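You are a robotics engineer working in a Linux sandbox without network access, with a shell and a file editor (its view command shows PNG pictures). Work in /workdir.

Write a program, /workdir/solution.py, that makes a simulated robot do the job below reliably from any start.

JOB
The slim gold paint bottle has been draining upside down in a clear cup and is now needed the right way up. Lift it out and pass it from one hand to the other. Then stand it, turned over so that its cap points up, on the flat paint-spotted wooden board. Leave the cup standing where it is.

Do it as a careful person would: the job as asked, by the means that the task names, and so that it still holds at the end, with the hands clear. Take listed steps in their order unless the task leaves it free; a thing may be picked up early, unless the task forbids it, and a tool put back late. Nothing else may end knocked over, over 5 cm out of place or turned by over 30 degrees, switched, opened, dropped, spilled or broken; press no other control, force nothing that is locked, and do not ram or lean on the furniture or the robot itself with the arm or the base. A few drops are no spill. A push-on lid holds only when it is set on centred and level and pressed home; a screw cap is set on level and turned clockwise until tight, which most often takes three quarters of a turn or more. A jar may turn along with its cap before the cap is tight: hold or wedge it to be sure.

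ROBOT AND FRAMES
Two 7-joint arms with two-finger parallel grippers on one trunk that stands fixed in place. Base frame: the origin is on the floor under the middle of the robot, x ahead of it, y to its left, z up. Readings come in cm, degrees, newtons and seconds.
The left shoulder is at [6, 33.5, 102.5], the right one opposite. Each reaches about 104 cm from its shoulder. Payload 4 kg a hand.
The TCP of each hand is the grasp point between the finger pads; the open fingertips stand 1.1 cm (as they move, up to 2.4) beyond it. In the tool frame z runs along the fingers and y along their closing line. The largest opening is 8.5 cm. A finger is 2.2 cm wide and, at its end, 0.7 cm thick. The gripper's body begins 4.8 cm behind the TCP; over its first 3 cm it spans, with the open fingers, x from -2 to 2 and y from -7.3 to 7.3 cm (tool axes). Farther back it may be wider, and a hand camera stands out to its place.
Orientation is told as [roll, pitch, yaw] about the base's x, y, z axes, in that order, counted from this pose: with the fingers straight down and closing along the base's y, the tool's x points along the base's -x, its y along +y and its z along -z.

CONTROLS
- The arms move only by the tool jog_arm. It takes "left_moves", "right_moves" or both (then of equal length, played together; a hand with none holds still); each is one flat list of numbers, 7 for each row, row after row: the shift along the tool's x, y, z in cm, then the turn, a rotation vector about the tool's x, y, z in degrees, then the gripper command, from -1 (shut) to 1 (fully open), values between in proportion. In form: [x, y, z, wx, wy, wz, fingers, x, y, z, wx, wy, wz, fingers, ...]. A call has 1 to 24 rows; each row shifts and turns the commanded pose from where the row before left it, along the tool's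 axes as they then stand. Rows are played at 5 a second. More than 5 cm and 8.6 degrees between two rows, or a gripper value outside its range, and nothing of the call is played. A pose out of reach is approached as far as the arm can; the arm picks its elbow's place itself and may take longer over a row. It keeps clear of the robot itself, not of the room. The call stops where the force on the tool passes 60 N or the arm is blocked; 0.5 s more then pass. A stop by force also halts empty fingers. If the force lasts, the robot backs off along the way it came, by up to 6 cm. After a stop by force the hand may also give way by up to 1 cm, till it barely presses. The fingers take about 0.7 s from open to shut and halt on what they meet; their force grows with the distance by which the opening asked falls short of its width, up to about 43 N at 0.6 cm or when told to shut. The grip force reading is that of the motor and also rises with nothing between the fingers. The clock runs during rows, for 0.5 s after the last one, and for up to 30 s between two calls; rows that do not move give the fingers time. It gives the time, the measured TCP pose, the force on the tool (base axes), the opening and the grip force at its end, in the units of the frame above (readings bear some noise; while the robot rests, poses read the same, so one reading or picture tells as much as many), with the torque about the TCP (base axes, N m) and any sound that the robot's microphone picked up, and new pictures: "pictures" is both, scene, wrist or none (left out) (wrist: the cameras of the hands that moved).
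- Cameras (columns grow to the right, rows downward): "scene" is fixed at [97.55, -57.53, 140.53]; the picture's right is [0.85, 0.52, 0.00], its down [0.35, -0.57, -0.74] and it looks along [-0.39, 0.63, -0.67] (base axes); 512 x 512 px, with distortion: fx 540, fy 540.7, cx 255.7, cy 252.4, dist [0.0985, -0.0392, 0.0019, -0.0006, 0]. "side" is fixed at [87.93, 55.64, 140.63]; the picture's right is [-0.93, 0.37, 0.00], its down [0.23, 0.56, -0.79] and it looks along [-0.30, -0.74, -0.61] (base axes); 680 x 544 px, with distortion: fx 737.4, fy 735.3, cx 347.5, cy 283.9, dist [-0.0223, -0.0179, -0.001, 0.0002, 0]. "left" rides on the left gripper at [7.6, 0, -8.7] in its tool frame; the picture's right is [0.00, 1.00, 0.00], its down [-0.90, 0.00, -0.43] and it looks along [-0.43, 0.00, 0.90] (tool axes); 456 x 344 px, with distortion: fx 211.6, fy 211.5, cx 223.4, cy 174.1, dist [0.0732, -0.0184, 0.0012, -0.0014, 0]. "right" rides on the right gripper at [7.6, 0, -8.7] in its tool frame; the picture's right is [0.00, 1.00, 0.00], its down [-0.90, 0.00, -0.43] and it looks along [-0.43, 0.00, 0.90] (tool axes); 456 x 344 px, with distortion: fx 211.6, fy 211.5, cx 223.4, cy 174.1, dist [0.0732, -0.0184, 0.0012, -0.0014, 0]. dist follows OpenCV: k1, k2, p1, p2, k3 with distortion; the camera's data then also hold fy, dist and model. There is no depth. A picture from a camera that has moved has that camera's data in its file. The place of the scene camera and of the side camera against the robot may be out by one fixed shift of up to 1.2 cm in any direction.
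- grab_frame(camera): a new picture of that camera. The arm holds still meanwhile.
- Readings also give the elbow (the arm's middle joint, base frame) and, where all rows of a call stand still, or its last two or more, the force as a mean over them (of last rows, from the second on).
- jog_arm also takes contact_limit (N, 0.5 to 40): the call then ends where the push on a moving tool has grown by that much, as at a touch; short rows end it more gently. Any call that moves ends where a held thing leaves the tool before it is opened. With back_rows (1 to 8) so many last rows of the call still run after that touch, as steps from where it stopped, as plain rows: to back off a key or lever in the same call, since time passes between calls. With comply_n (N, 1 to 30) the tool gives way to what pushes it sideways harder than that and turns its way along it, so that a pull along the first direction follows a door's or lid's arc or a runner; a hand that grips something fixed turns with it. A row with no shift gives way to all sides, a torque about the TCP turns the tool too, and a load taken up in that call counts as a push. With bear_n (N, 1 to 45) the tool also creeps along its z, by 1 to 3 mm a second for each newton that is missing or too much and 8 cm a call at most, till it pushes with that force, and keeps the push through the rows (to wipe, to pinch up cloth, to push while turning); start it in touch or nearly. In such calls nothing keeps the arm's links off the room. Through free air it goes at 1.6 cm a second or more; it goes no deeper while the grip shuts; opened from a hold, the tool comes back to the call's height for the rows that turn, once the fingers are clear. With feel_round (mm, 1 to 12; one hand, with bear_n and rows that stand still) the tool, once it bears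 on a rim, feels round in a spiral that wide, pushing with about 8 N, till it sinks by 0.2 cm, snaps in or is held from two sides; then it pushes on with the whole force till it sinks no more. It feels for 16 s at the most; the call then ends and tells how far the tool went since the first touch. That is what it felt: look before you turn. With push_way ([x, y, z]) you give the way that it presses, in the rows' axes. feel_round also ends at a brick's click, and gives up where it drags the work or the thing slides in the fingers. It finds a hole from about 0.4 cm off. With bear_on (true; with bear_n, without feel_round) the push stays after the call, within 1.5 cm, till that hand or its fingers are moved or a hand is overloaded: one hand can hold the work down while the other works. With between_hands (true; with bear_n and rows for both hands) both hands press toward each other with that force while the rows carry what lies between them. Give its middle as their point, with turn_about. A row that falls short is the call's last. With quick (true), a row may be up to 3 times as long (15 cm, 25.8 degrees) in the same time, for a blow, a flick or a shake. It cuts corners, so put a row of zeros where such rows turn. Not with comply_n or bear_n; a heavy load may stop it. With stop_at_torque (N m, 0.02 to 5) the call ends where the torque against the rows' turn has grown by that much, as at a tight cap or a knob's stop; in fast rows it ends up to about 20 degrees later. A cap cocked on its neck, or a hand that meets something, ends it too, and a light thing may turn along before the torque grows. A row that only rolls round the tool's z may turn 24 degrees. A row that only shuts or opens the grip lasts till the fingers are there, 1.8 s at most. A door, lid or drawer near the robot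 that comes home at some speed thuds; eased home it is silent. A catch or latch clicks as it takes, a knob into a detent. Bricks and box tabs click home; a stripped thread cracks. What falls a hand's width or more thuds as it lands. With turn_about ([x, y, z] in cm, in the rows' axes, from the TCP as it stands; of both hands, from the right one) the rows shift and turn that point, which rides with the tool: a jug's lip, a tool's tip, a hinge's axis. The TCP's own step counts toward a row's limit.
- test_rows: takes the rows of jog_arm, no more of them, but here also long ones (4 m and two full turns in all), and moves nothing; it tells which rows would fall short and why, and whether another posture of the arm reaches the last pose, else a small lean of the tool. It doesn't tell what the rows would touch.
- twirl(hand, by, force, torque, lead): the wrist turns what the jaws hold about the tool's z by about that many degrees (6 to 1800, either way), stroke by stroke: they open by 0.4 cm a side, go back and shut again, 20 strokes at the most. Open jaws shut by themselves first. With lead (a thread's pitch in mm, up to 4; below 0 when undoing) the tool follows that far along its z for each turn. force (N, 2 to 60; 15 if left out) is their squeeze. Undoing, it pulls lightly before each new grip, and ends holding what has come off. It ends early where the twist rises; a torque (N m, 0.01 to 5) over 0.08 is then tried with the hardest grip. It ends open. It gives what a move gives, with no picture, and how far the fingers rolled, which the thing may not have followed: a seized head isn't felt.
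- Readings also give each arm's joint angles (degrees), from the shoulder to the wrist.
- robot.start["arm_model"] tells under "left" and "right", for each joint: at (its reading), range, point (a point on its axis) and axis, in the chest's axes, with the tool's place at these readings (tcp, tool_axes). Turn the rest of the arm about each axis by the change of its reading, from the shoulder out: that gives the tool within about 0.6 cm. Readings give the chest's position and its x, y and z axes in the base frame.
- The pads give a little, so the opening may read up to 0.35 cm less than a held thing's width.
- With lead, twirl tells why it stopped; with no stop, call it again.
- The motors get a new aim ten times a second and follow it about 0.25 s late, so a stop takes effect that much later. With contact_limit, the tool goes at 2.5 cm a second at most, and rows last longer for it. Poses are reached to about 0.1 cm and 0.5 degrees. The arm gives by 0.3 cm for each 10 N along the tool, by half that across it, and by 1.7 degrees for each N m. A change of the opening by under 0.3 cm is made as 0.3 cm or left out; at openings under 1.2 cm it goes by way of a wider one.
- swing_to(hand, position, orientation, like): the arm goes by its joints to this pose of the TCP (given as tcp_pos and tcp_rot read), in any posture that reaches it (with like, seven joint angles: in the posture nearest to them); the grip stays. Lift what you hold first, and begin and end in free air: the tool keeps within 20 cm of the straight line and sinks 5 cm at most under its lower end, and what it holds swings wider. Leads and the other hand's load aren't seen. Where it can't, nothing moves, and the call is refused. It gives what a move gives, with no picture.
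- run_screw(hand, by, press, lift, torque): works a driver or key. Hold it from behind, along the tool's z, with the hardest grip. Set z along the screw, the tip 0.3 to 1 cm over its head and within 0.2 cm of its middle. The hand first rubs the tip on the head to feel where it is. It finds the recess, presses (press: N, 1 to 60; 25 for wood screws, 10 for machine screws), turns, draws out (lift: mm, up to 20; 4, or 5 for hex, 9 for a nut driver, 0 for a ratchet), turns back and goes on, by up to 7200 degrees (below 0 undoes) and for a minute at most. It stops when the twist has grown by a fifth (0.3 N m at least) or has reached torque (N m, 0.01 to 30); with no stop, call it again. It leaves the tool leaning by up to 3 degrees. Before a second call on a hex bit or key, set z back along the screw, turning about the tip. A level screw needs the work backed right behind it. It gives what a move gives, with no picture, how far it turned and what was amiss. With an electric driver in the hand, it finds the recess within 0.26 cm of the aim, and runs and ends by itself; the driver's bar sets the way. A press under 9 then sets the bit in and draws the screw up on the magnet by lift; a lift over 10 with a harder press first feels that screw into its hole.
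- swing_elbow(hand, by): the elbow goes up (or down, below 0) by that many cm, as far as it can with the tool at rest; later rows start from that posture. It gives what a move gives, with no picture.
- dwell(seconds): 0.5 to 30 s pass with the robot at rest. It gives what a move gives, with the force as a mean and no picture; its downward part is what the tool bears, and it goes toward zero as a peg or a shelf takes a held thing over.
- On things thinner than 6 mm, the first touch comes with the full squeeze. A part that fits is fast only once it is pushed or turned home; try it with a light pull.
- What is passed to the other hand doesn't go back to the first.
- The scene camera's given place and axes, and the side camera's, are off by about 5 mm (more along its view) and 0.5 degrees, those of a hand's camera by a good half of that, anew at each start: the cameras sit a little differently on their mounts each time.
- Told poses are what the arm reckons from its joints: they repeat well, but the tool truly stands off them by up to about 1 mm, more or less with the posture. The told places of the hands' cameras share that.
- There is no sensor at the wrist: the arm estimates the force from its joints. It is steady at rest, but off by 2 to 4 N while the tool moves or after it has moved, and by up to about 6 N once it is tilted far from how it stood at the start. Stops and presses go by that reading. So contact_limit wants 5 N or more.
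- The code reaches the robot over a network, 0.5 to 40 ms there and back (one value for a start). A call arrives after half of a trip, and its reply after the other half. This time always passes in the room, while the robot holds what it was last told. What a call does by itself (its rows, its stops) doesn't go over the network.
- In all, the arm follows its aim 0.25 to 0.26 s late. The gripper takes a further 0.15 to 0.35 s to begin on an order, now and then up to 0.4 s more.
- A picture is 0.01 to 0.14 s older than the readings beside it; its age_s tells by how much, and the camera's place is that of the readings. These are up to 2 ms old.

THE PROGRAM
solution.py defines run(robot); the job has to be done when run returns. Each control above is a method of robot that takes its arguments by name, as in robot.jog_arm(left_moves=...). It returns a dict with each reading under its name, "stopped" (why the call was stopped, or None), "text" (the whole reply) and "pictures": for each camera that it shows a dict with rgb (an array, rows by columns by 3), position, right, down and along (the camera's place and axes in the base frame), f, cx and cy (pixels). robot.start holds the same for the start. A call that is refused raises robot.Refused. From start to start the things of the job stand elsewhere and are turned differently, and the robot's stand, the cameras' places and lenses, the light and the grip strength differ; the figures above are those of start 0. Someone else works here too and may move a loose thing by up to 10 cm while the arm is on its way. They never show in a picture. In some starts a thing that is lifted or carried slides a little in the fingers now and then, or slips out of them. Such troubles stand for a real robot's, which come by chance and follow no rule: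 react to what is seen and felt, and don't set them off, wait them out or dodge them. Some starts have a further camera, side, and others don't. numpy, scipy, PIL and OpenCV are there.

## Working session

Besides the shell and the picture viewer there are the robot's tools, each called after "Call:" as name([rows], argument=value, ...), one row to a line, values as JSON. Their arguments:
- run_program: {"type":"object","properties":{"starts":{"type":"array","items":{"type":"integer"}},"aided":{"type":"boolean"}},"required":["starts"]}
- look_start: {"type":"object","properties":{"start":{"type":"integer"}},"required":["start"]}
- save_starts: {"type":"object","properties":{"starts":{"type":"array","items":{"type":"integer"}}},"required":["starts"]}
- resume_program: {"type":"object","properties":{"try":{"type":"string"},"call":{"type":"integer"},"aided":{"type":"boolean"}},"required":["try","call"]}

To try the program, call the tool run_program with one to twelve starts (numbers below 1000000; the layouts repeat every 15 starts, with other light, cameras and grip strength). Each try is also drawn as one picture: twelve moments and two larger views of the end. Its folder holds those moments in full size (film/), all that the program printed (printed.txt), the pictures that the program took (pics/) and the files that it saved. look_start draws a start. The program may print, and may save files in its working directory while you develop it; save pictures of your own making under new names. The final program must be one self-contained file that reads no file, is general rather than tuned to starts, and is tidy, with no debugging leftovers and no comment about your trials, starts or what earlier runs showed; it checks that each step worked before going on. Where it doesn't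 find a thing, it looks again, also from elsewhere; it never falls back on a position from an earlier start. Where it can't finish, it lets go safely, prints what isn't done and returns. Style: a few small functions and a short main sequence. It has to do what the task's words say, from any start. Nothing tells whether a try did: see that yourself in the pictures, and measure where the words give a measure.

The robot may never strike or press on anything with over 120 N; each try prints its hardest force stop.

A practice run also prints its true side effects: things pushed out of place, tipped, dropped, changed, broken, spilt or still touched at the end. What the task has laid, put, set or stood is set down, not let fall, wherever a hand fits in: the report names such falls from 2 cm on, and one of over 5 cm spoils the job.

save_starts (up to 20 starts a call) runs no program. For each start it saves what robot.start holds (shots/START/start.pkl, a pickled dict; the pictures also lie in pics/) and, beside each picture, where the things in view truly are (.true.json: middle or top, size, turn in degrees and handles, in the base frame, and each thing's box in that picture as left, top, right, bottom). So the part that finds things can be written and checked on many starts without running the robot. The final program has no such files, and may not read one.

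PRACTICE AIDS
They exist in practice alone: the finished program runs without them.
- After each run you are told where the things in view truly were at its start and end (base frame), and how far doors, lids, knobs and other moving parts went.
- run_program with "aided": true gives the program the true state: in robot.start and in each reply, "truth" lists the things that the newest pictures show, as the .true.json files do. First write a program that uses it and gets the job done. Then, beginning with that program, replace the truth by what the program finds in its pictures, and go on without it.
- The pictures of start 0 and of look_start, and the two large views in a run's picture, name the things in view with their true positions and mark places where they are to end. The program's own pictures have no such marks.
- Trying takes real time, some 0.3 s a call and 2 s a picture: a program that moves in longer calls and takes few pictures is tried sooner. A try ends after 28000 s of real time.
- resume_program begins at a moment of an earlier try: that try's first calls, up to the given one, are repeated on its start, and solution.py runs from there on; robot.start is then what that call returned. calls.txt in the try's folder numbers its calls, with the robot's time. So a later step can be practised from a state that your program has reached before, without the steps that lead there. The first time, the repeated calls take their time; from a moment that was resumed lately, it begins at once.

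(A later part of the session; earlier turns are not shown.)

View /workdir/m_scene.png

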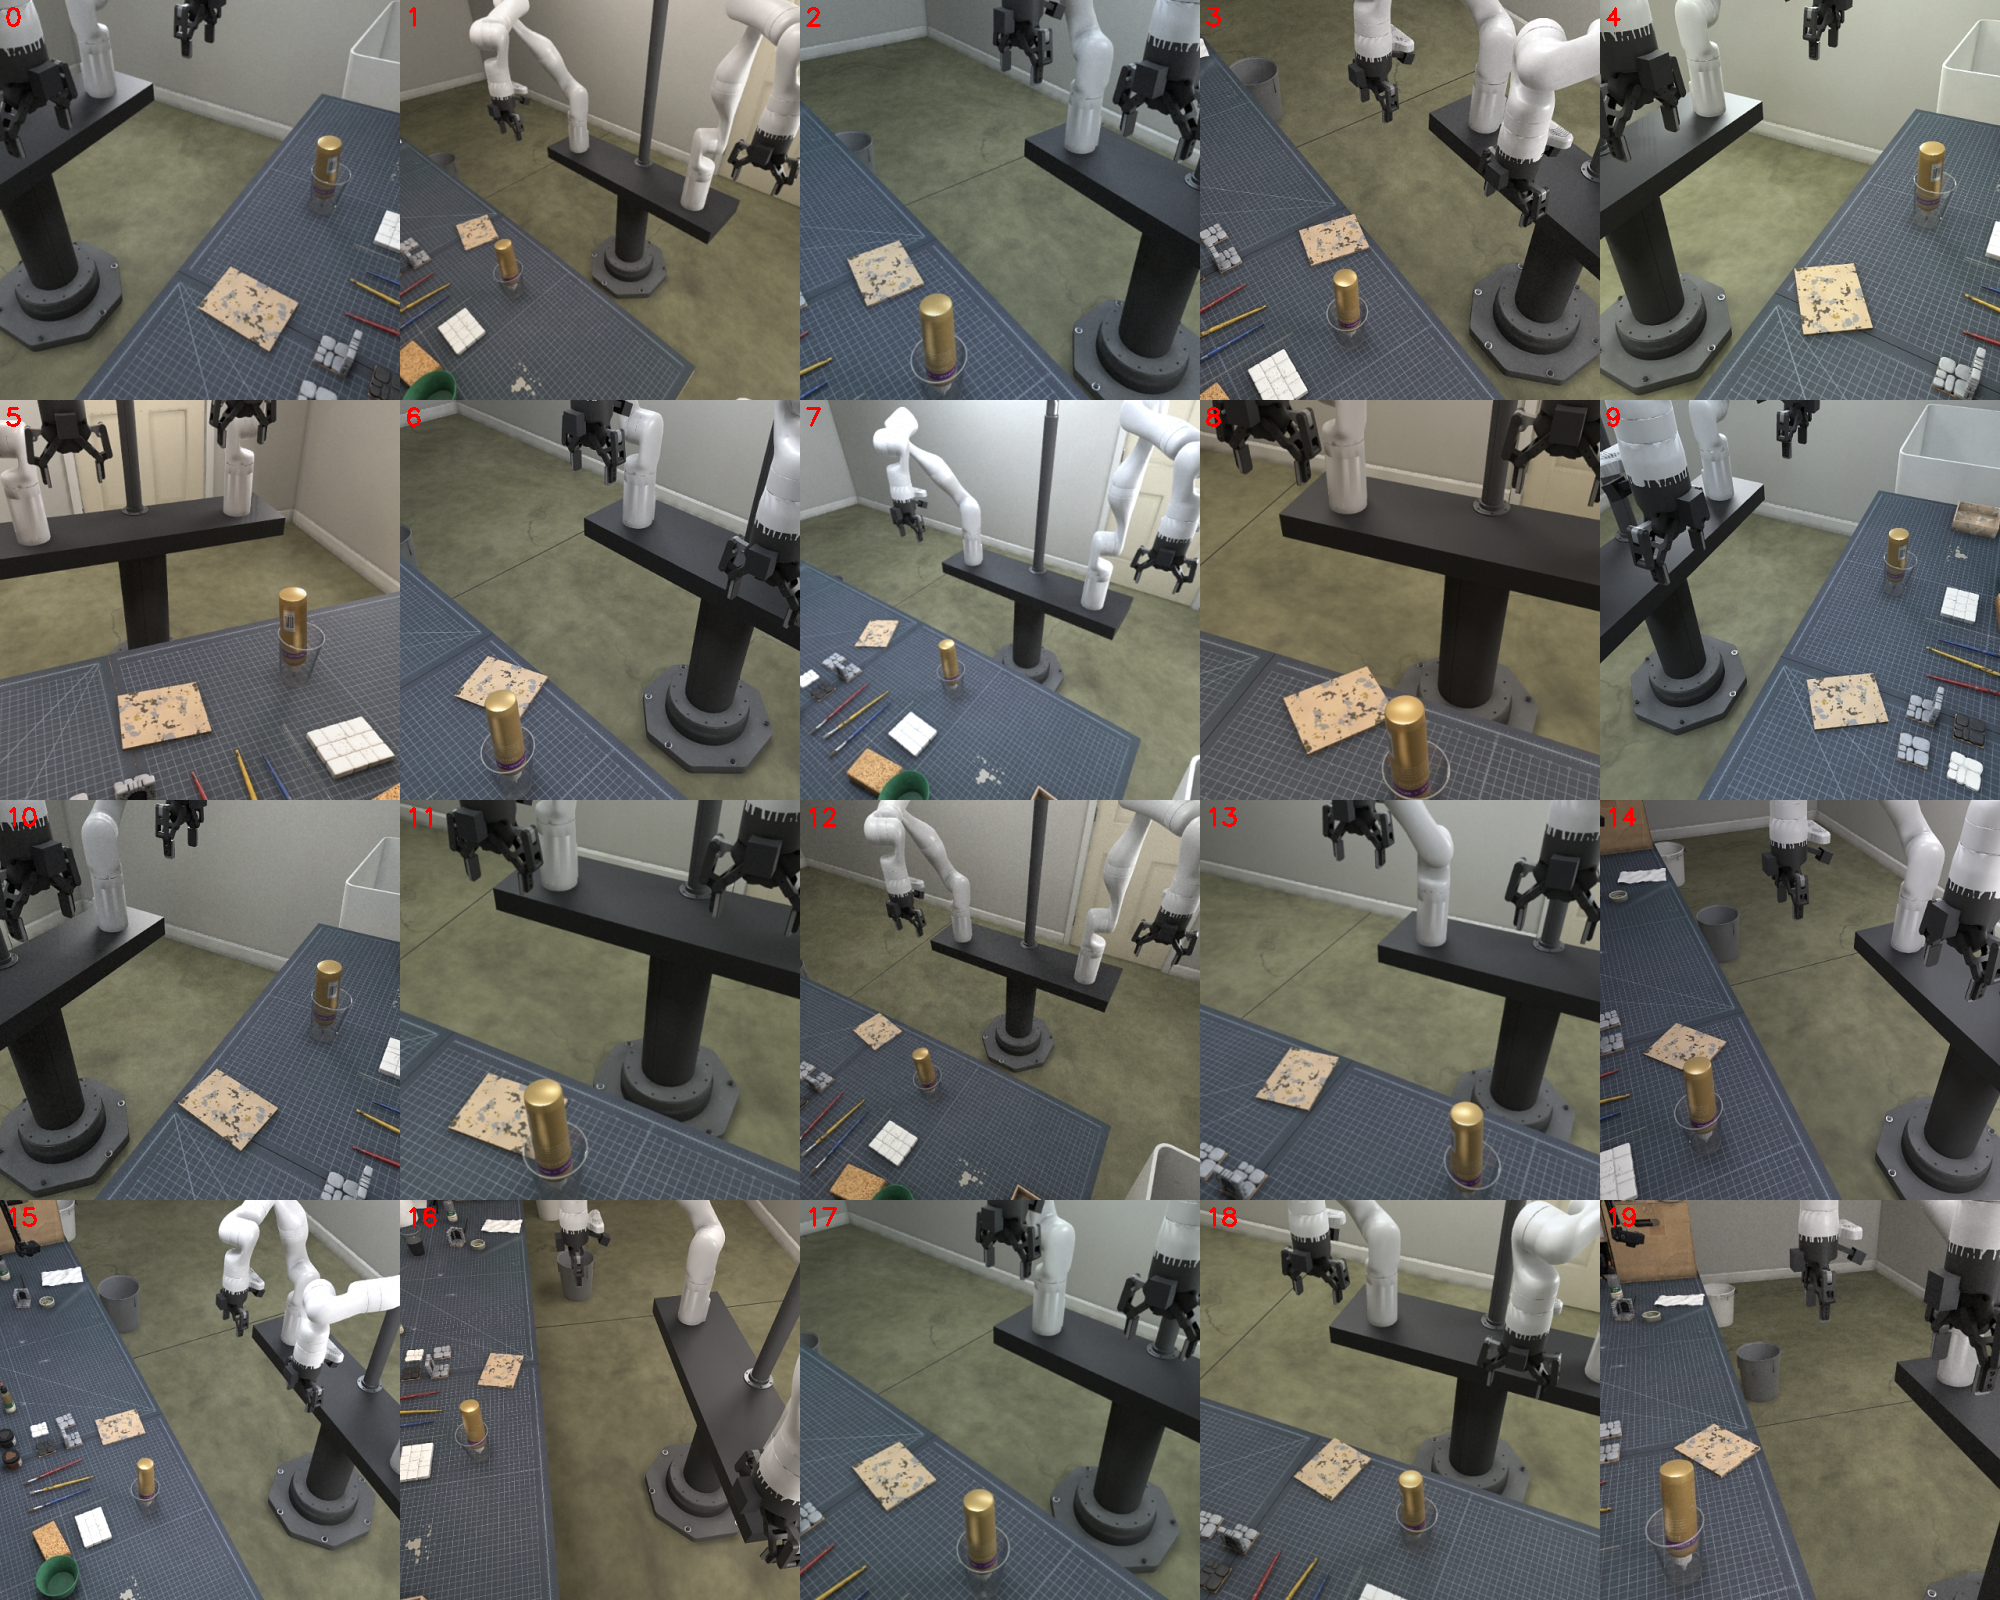

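View /workdir/m_side.png

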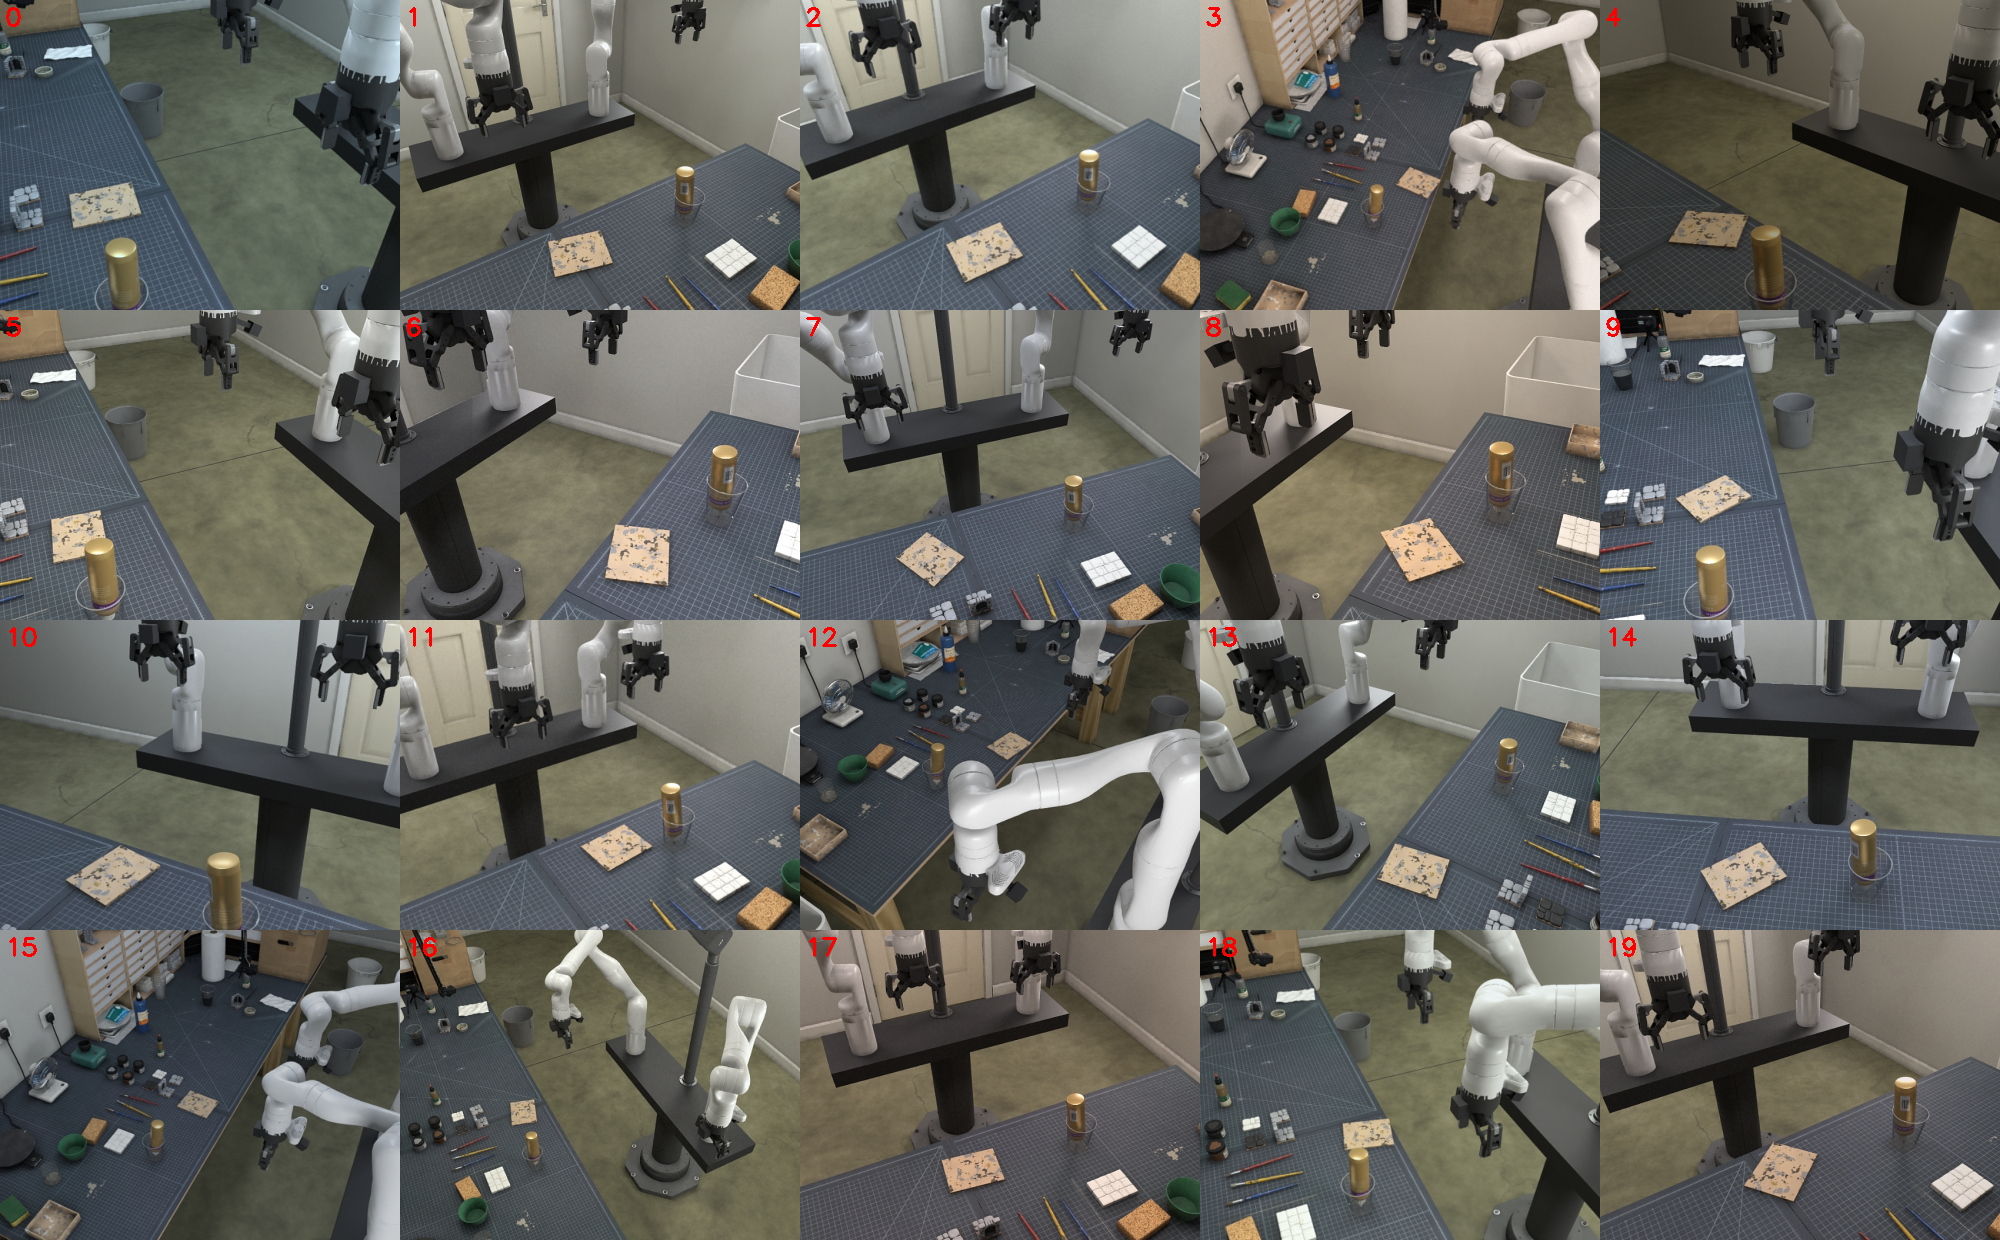

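View /workdir/m_left.png

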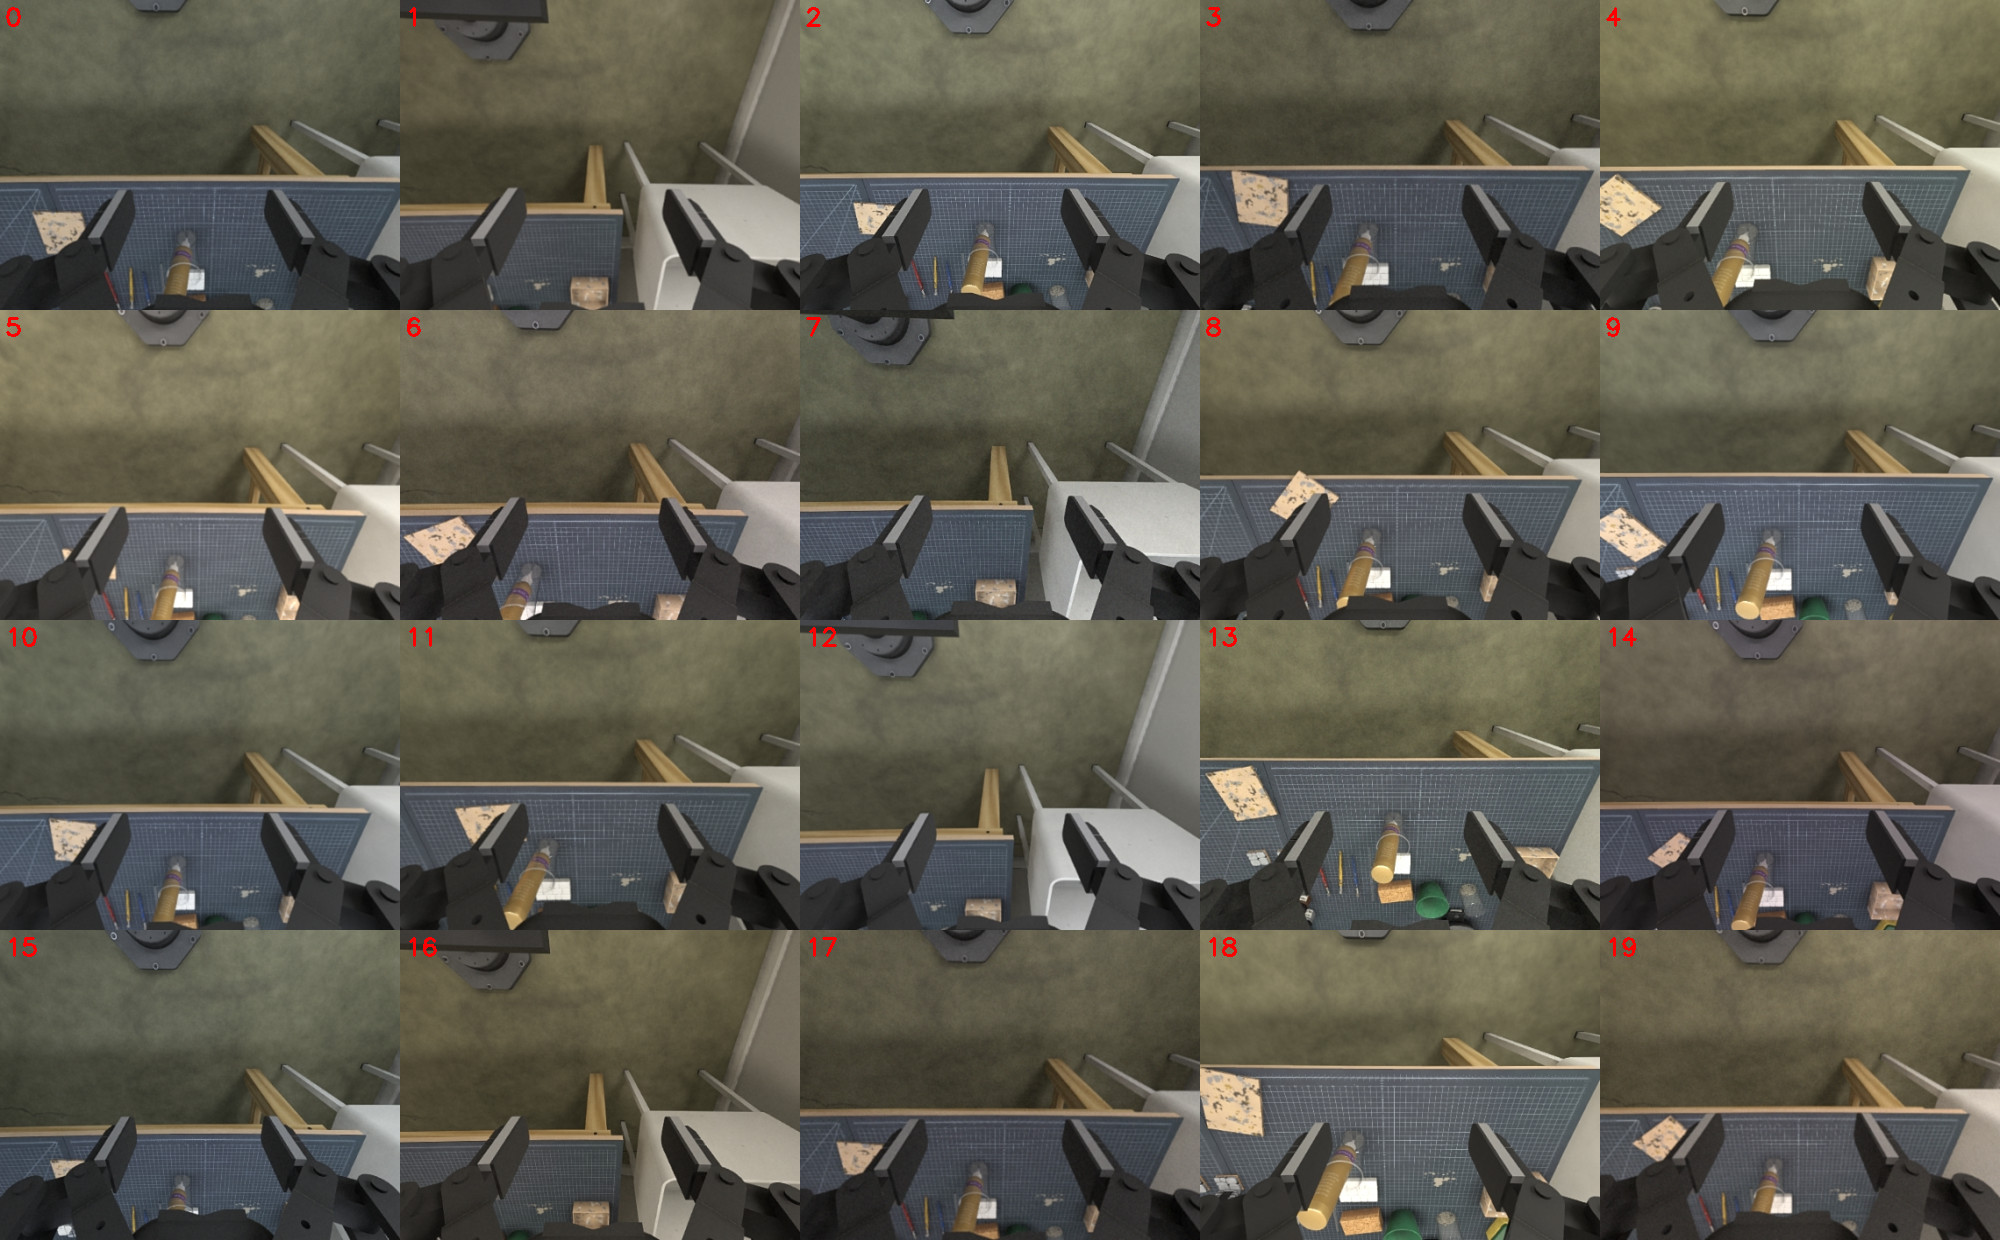

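```bash
mkdir -p /workdir/dev; cd /workdir; cat > dev/kin.py <<'E'
import numpy as np, pickle
from scipy.spatial.transform import Rotation as Rot
from scipy.optimize import least_squares
def unit(v): v=np.asarray(v,float); return v/np.linalg.norm(v)
class Arm:
    def __init__(s,start,hand):
        m=start['arm_model'][hand]; s.m={k:np.array(v,float) for k,v in m.items()}
        s.c=np.array(start['chest position'])
    def fk(s,q):
        R=np.eye(3);t=np.zeros(3);pts=[]
        for i in range(7):
            pts.append(R@s.m['point'][i]+t+s.c)
            Ri=Rot.from_rotvec(unit(s.m['axis'][i])*np.radians(q[i]-s.m['at'][i])).as_matrix()
            t=t+R@(s.m['point'][i]-Ri@s.m['point'][i]);R=R@Ri
        return R@s.m['tcp']+t+s.c,R@s.m['tool_axes'].T,pts
    def ik(s,p,R,q0,w=0.01):
        def f(q):
            a,B,_=s.fk(q)
            return np.r_[a-p,30*Rot.from_matrix(B@R.T).as_rotvec(),w*0.1*(q-q0)]
        lo,hi=s.m['range'].T
        r=least_squares(f,np.clip(q0,lo+3,hi-3),bounds=(lo+2,hi-2))
        return r.x,np.linalg.norm(r.fun[:6])
def grip(a,n,lean,camside):
    a=unit(a);n=unit(n-np.dot(n,a)*a);l=np.radians(lean)
    z=np.cos(l)*n+np.sin(l)*a
    x=camside*(np.cos(l)*a-np.sin(l)*n)
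    return np.c_[x,np.cross(z,x),z]
def hd(d): return np.array([np.cos(np.radians(d)),np.sin(np.radians(d)),0])
def follow(arm,q,p1,R1,n=12):
    p0,R0,_=arm.fk(q); rv=Rot.from_matrix(R1@R0.T).as_rotvec(); worst=0; mj6=999
    for k in range(1,n+1):
        q,e=arm.ik(p0+(p1-p0)*k/n,Rot.from_rotvec(rv*k/n).as_matrix()@R0,q); worst=max(worst,e); mj6=min(mj6,abs(q[5]))
    print('  turn %3.0f'%np.degrees(np.linalg.norm(rv)),np.round(q),'err %.2f minj6 %.0f'%(worst,mj6),'elbow',np.round(arm.fk(q)[2][3]))
    return q
if __name__=='__main__':
    st=pickle.load(open('shots/0/start.pkl','rb'))
    L=Arm(st,'left');Rr=Arm(st,'right')
    dn=np.array([0,0,-1.]);Y=np.array([0,1.,0])
    for cs in (1,-1):
      for psi in (-15,-45):
        print('left camera toward cap' if cs==1 else 'left camera toward base',psi)
        q=L.m['at']
        G=grip(dn,hd(psi),20,cs)
        q=follow(L,q,np.array([83,13,91])-20*G[:,2],G)
        q=follow(L,q,np.array([83,13,91]),G)
        q=follow(L,q,np.array([83,13,105]),G)
        q=follow(L,q,np.array([74,3,98]),grip(-Y,np.array([1,0,-1.]),20,cs))
    for cs in (1,-1):
      for psi in (15,45):
        print('right camera toward cap' if cs==1 else 'right camera toward base',psi)
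        q=Rr.m['at']
        G=grip(-Y,np.array([1,0,-1.]),-20,cs)
        q=follow(Rr,q,np.array([74,-4,98])-15*G[:,2],G)
        q=follow(Rr,q,np.array([74,-4,98]),G)
        G=grip(-dn,hd(psi),-20,cs)
        q2=follow(Rr,q,np.array([85,-15,88]),G)
        q2=follow(Rr,q,np.array([64,-6,88]),G)
        q2=follow(Rr,q,np.array([71,-33,88]),G)
E
python3 dev/kin.py
python3 - <<'E'
import pickle, numpy as np, cv2
def crop(i,cam,x0,y0,x1,y1,H=520):
    im=pickle.load(open(f'/workdir/shots/{i}/start.pkl','rb'))['pictures'][cam]['rgb'][y0:y1,x0:x1,::-1]
    return cv2.resize(im,None,fx=H/im.shape[0],fy=H/im.shape[0],interpolation=cv2.INTER_CUBIC)
cv2.imwrite('/workdir/v.png',np.hstack([crop(19,'scene',350,0,512,220),crop(18,'side',380,130,560,420),crop(5,'scene',330,230,430,370),crop(19,'scene',50,320,150,500)]))
E
```

```text
left camera toward cap -15
  turn  71 [-22.  45. -52. 129. 162.  57.  41.] err 0.00 minj6 12 elbow [ 33.  45. 133.]
  turn   0 [-11.  63. -44.  93. 164.  42.  49.] err 0.00 minj6 42 elbow [ 42.  41. 122.]
  turn   0 [ -9.  45. -40.  90. 146.  26.  56.] err 0.00 minj6 26 elbow [ 35.  38. 132.]
  turn 104 [ -6.  48. -53.  86.  85.  28.  12.] err 0.00 minj6 27 elbow [ 37.  37. 131.]
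left camera toward cap -45
  turn  82 [-58.  86. -94. 104.  92.  24. 173.] err 0.59 minj6 7 elbow [ 27.  69. 106.]
  turn   1 [-32.  87. -81.  79.  92.  12. 173.] err 0.01 minj6 12 elbow [ 41.  56. 105.]
  turn   0 [ -31.   83. -101.   77.   92.   32.  173.] err 0.76 minj6 13 elbow [ 41.  56. 108.]
  turn 119 [  -8.   90. -119.   86.  128.   85.   29.] err 0.00 minj6 33 elbow [ 48.  40. 103.]
left camera toward base -15
  turn 168 [-33.  74. -87. 129. -28. -76.  82.] err 0.00 minj6 4 elbow [ 39.  56. 114.]
  turn   0 [-22.  85. -79.  93. -22. -54.  91.] err 0.00 minj6 54 elbow [ 44.  50. 107.]
  turn   0 [-22.  70. -84.  89. -42. -51. 100.] err 0.00 minj6 51 elbow [ 42.  49. 118.]
  turn 104 [ -11.   83. -108.   86.  -60.  -76.   23.] err 0.00 minj6 55 elbow [ 47.  42. 108.]
left camera toward base -45
  turn 143 [-52.  57. -58. 103. -79.  18. 144.] err 0.00 minj6 18 elbow [ 27.  61. 126.]
  turn   0 [-27.  72. -56.  79. -87.   9. 152.] err 0.00 minj6 8 elbow [ 41.  52. 116.]
  turn   0 [-20.  51. -38.  76. -70.  22. 111.] err 0.00 minj6 10 elbow [ 36.  45. 129.]
  turn 120 [-14.  72. -92.  86. -70. -61.  16.] err 0.00 minj6 4 elbow [ 44.  44. 116.]
right camera toward cap 15
  turn 107 [-19.  25. -54. 108.  91.  17. 173.] err 3.39 minj6 17 elbow [ 22. -39. 141.]
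  turn   6 [  7.  39. -24.  92.  90.   8. 173.] err 1.70 minj6 8 elbow [ 32. -30. 135.]
  turn 104 [ 24.  58.  13.  91. 173.  38. 173.] err 3.41 minj6 11 elbow [ 39. -19. 124.]
  turn 104 [ 41.  50.  12. 124. 163.  61. 173.] err 0.00 minj6 14 elbow [ 31. -12. 130.]
  turn 104 [ 17.  53.  14. 124. 173.  68. 173.] err 9.13 minj6 13 elbow [ 38. -24. 128.]
right camera toward cap 45
  turn 107 [-19.  25. -54. 108.  91.  17. 173.] err 3.39 minj6 17 elbow [ 22. -39. 141.]
  turn   6 [  7.  39. -24.  92.  90.   8. 173.] err 1.70 minj6 8 elbow [ 32. -30. 135.]
  turn 119 [ 31.  63.  19.  92. 173.  48. 173.] err 17.70 minj6 15 elbow [ 38. -14. 121.]
  turn 119 [ 44.  54.  14. 127. 173.  72. 173.] err 11.36 minj6 18 elbow [ 31. -10. 127.]
  turn 119 [  4. 124. 136.  96. 145. 115.  53.] err 20.43 minj6 17 elbow [ 41. -32.  79.]
right camera toward base 15
  turn  93 [ -3.  19. -30. 100.  18.  16.  62.] err 0.00 minj6 16 elbow [ 19. -34. 142.]
  turn   0 [ 12.  38. -15.  88.  24.   8.  56.] err 0.00 minj6 8 elbow [ 31. -28. 136.]
  turn 104 [ 43.  71.  57.  92.  20. -48. 116.] err 0.00 minj6 0 elbow [ 36.  -7. 116.]
  turn 104 [ 76.  74.  68. 125.   8. -55. 110.] err 0.00 minj6 0 elbow [ 17.   6. 113.]
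  turn 104 [ 20.  60.  47. 121.  30. -80. 140.] err 0.00 minj6 1 elbow [ 41. -21. 123.]
right camera toward base 45
  turn  93 [ -3.  19. -30. 100.  18.  16.  62.] err 0.00 minj6 16 elbow [ 19. -34. 142.]
  turn   0 [ 12.  38. -15.  88.  24.   8.  56.] err 0.00 minj6 8 elbow [ 31. -28. 136.]
  turn 120 [  9.  64.  22.  76.  61. -60. 130.] err 0.00 minj6 2 elbow [ 44. -28. 121.]
  turn 120 [ 36.  56.  38. 120.  38. -80. 148.] err 0.00 minj6 0 elbow [ 35. -13. 125.]
  turn 120 [-12.  57.  21.  98.  74. -77. 148.] err 0.00 minj6 0 elbow [ 40. -41. 126.]
```

View /workdir/v.png

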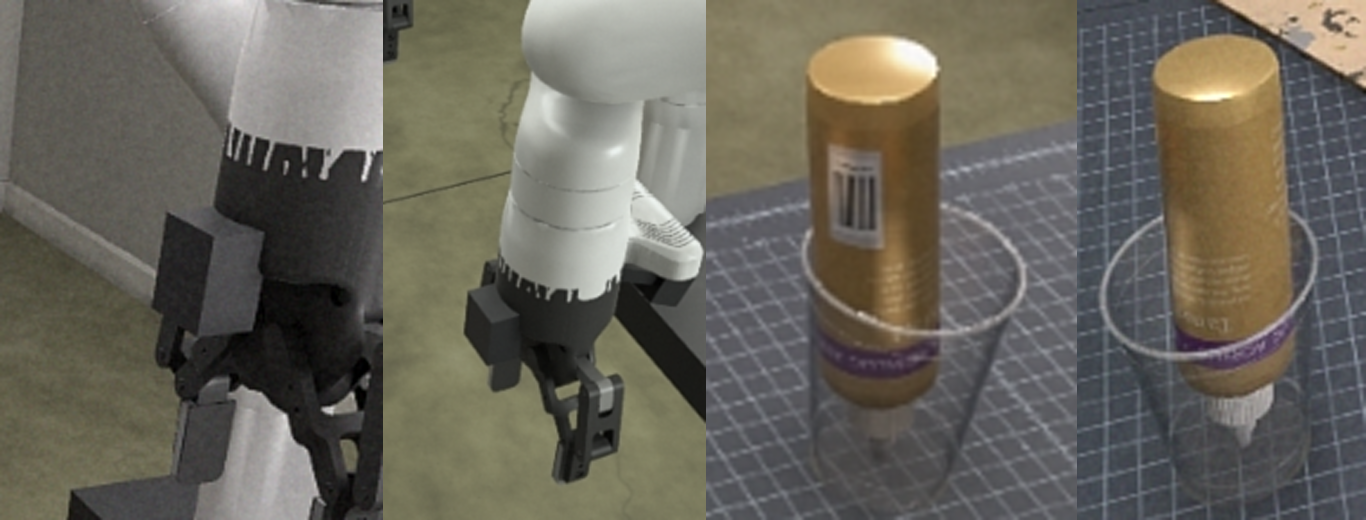

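```bash
cd /workdir; cat > dev/motion0.py <<'E'
import numpy as np, pickle
from scipy.spatial.transform import Rotation as Rot
UP=np.array([0,0,1.]); DOWN_TOOL=np.diag([-1.,1,-1])
LIKE=[-22,60,-50,110,-20,-60,90]
def unit(v): v=np.asarray(v,float); return v/np.linalg.norm(v)
def heading(d): return np.array([np.cos(np.radians(d)),np.sin(np.radians(d)),0])
def grip_axes(a,n,lean,side):
    a=unit(a);n=unit(n-np.dot(n,a)*a);l=np.radians(lean)
    z=np.cos(l)*n+np.sin(l)*a
    x=side*(np.cos(l)*a-np.sin(l)*n)
    return np.c_[x,np.cross(z,x),z]
class Rig:
    def __init__(s,robot):
        s.r=robot; s.now=robot.start; s.fing={'left':1.,'right':1.}; s.log=[]
    def pose(s,h):
        return np.array(s.now[h+'_tcp_pos'],float),Rot.from_euler('xyz',s.now[h+'_tcp_rot'],degrees=True).as_matrix()@DOWN_TOOL
    def say(s,tag,h):
        n=s.now; print(tag,h,'t',n['time'],n['stopped'],n[h+'_tcp_pos'],n[h+'_tcp_rot'],'F',n[h+'_force'],'T',n[h+'_wrist_torque'],'w',n[h+'_gripper_width'],n[h+'_gripper_force'],n[h+'_joint angles'],n[h+'_elbow'])
    def swing(s,h,p,R,like=LIKE):
        s.now=s.r.swing_to(hand=h,position=list(map(float,p)),orientation=list(map(float,Rot.from_matrix(R@DOWN_TOOL).as_euler('xyz',degrees=True))),like=like); s.say('swing',h)
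    def rows(s,h,p,R,step=3.,turn=8.):
        p0,R0=s.pose(h); rv=Rot.from_matrix(R0.T@R).as_rotvec()
        n=int(max(1,np.ceil(np.linalg.norm(p-p0)/step),np.ceil(np.degrees(np.linalg.norm(rv))/turn)))
        return [[*((R0@Rot.from_rotvec(rv*k/n).as_matrix()).T@(p-p0)/n),*np.degrees(rv/n),s.fing[h]] for k in range(n)]
    def move(s,h,p,R=None,step=3.,**kw):
        if R is None: R=s.pose(h)[1]
        rows=s.rows(h,p,R,step)
        for i in range(0,len(rows),24):
            s.now=s.r.jog_arm(**{h+'_moves':[float(v) for r in rows[i:i+24] for v in r]},**kw)
        a,B=s.pose(h)
        s.say('move err %.2f %.2f'%(np.linalg.norm(a-p),np.degrees(Rot.from_matrix(B.T@R).magnitude())),h)
    def fingers(s,h,v,n=3):
        s.fing[h]=v
        s.now=s.r.jog_arm(**{h+'_moves':[0,0,0,0,0,0,v]*n}); s.say('fingers',h)
    def look(s,tag,cams=('left','right','scene')):
        pics={};th={}
        for c in cams:
            r=s.r.grab_frame(camera=c); pics[c]=r['pictures'][c]
            for t in r.get('truth',[]) if isinstance(r.get('truth'),list) else r.get('truth',{}).get('things',[]): th[t['name']]=t
        print('look',tag,{k:(v['centre'],v['tilt'],v['yaw']) for k,v in th.items()})
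        s.log.append(dict(tag=tag,pics=pics,truth=th,now={k:v for k,v in s.now.items() if k!='pictures'}))
        pickle.dump(s.log,open('log.pkl','wb'))
        return th
E
cat dev/motion0.py > solution.py; cat >> solution.py <<'E'
def run(robot):
    g=Rig(robot)
    print(robot.start['truth'])
    th=g.look('start',('scene',))
    c=np.array(th['gold paint bottle']['centre']); a=unit([0.7,1.0,-8.3]); base=c-7.75*a
    GL=grip_axes(a,heading(-30),15,-1); pg=base+3.2*a
    g.swing('left',pg-20*GL[:,2]+5*UP,GL)
    H=np.array([c[0]-8,-4,94.])
    GR=grip_axes(UP,heading(45),-15,1); pr=H+9.7*UP
    g.swing('right',pr-20*GR[:,2],GR)
    print(g.now['text'])
    g.look('far')
    rows=g.rows('left',pg,GL); print(robot.test_rows(left_moves=[float(v) for r in rows for v in r]))
    g.move('left',pg-8*GL[:,2],GL); g.look('near')
    g.move('left',pg,GL,step=2); g.look('around')
    g.fingers('left',-1); print(g.now['text']); g.look('gripped')
    g.move('left',pg-12*a,GL,step=2); g.look('lifted')
    G1=grip_axes([0,-1,0],heading(0),15,-1)
    G2=grip_axes(UP,heading(-45),15,-1)
    g.move('left',np.array([H[0],8,101]),grip_axes(np.cross(heading(-37),UP),heading(-37),15,-1)); g.look('half')
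    g.move('left',H+3.2*UP,G2); g.look('offered')
    g.move('right',pr-8*GR[:,2],GR); g.look('near2')
    g.move('right',pr,GR,step=2); g.look('around2')
    g.fingers('right',-1); g.look('both')
    g.fingers('left',1)
    g.move('left',H+3.2*UP-15*G2[:,2],G2); th=g.look('passed')
    b=np.array(th['drying board']['centre'])
    g.move('right',np.r_[b[:2],76.6+9.7+4],GR); g.look('above')
    g.move('right',np.r_[b[:2],76.6+9.7-1],GR,step=0.5,contact_limit=6); print(g.now['text'])
    g.fingers('right',1)
    g.move('right',g.pose('right')[0]-15*GR[:,2],GR); g.look('end')
E
```

```text
(no output)
```

Call:
run_program(starts=[0], aided=true)

```text
start 0: the program ran to its end; ended at 44 s after 58 calls; force stops 0; side effects: none; picture: runs/002_start0/film.png
truly, at the start (base frame, cm): gold paint bottle middle [84.2, 13.8, 86.4], turned -54.0 degrees; drying board middle [82.5, -16.5, 76.3], turned -4.0 degrees; clear drip cup middle [85.0, 15.0, 81.0], turned -90.0 degrees; gold paint bottle cap middle [84.9, 14.8, 78.1], turned -54.0 degrees
truly, at the end (base frame, cm): gold paint bottle middle [82.5, -16.6, 84.3], turned -20.0 degrees; drying board middle [82.5, -16.5, 76.3], turned -4.0 degrees; gold paint bottle cap middle [82.5, -16.6, 92.7], turned -20.0 degrees; clear drip cup middle [85.0, 15.0, 81.0], turned -90.0 degrees; grey floor tile middle [98.0, -26.0, 76.4], turned -85.0 degrees; single doorway tile middle [98.0, -17.5, 78.9], turned -90.0 degrees; bare floor tile middle [106.5, -26.0, 76.3], turned -93.0 degrees; primed floor tile middle [106.5, -18.0, 76.4], turned -89.0 degrees; rough plaster cast middle [101.0, 15.0, 76.6], turned -90.0 degrees; red basecoat brush middle [106.5, -8.2, 76.4], turned 5.0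 degrees; earth stone paint bottle cap middle [112.8, -38.6, 87.0], turned -98.0 degrees; earth stone paint bottle middle [112.8, -38.6, 81.1], turned -98.0 degrees; stirring rod middle [106.5, 7.5, 76.3], turned 0.0 degrees; yellow stippling brush middle [105.2, -2.4, 76.4], turned -6.0 degrees
116.5, -25.0, 79.9], 0, -90.0)}
move err 0.89 0.23 right t 40.4 stopped in row 10 (right hand): the force on the tool changed by as much as was asked; the commanded pose now lies on the row's line, as far along as the tool got [82.57, -16.53, 86.19] [-0.8, 75.1, -135.8] F [-1.4, -0.2, 0.7] T [0.19, -0.02, -0.17] w 4.32 41.5 [-36.2, 91.5, -74.4, 79.7, -28.8, 1.6, 117.7] [39.39, -58.7, 101.99]
time: 40.4
left_tcp_pos: [65.94, 6.28, 93.43]
left_tcp_rot: [-179.6, -75.0, 134.7]
left_force: [-0.2, -1.7, 0.4]
left_wrist_torque: [-0.33, 0.17, 0.1]
left_gripper_width: 8.52
left_gripper_force: 0.0
left_joint angles: [-38.4, 126.0, -91.3, 109.1, 44.6, -21.2, -95.4]
left_elbow: [32.19, 55.31, 78.19]
right_tcp_pos: [82.57, -16.53, 86.19]
right_tcp_rot: [-0.8, 75.1, -135.8]
right_force: [-1.4, -0.2, 0.7]
right_wrist_torque: [0.19, -0.02, -0.17]
right_gripper_width: 4.32
right_gripper_force: 41.5
right_joint angles: [-36.2, 91.5, -74.4, 79.7, -28.8, 1.6, 117.7]
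right_elbow: [39.39, -58.7, 101.99]
right joints allow a turn about the tool's z of: [340.0, -160.0]
chest position: [-0.0, 0.0, 102.48]
chest axes: [[1.0, 0.0, 0.0], [0.0, 1.0, 0.0], [0.0, 0.0, 1.0]]
stopped in row 10 (right hand): the force on the tool changed by as much as was asked; the commanded pose now lies on the row's line, as far along as the tool got
fingers right t 42.1 None [82.51, -16.44, 86.15] [-0.9, 75.1, -135.9] F [-1.6, -0.2, -0.2] T [0.21, -0.06, -0.15] w 8.52 0.1 [-36.2, 91.6, -74.4, 79.9, -28.8, 1.5, 117.7] [39.39, -58.71, 101.89]
move err 0.07 0.48 right t 43.8 None [72.28, -26.75, 90.06] [1.0, 74.6, -134.1] F [-1.4, -1.1, -0.6] T [0.28, -0.09, -0.13] w 8.52 0.1 [-55.8, 85.2, -74.0, 99.1, -26.7, 2.6, 115.3] [28.69, -68.19, 106.6]
look end {'gold paint bottle': ([82.5, -16.6, 84.3], 0, -20.0), 'drying board': ([82.5, -16.5, 76.3], 0, -4.0), 'gold paint bottle cap': ([82.5, -16.6, 92.7], 0, -20.0), 'clear drip cup': ([85.0, 15.0, 81.0], 0, -90.0), 'grey floor tile': ([98.0, -26.0, 76.4], 0, -85.0), 'single doorway tile': ([98.0, -17.5, 78.9], 0, -90.0), 'bare floor tile': ([106.5, -26.0, 76.3], 0, -93.0), 'primed floor tile': ([106.5, -18.0, 76.4], 0, -89.0), 'rough plaster cast': ([101.0, 15.0, 76.6], 0, -90.0), 'red basecoat brush': ([106.5, -8.2, 76.4], 1, 5.0), 'earth stone paint bottle cap': ([112.8, -38.6, 87.0], 0, -98.0), 'stirring rod': ([106.5, 7.5, 76.3], 0, 0.0), 'yellow stippling brush': ([105.2, -2.4, 76.4], 1, -6.0), 'earth stone paint bottle': ([112.8, -38.6, 81.1], 0, -98.0)}
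```

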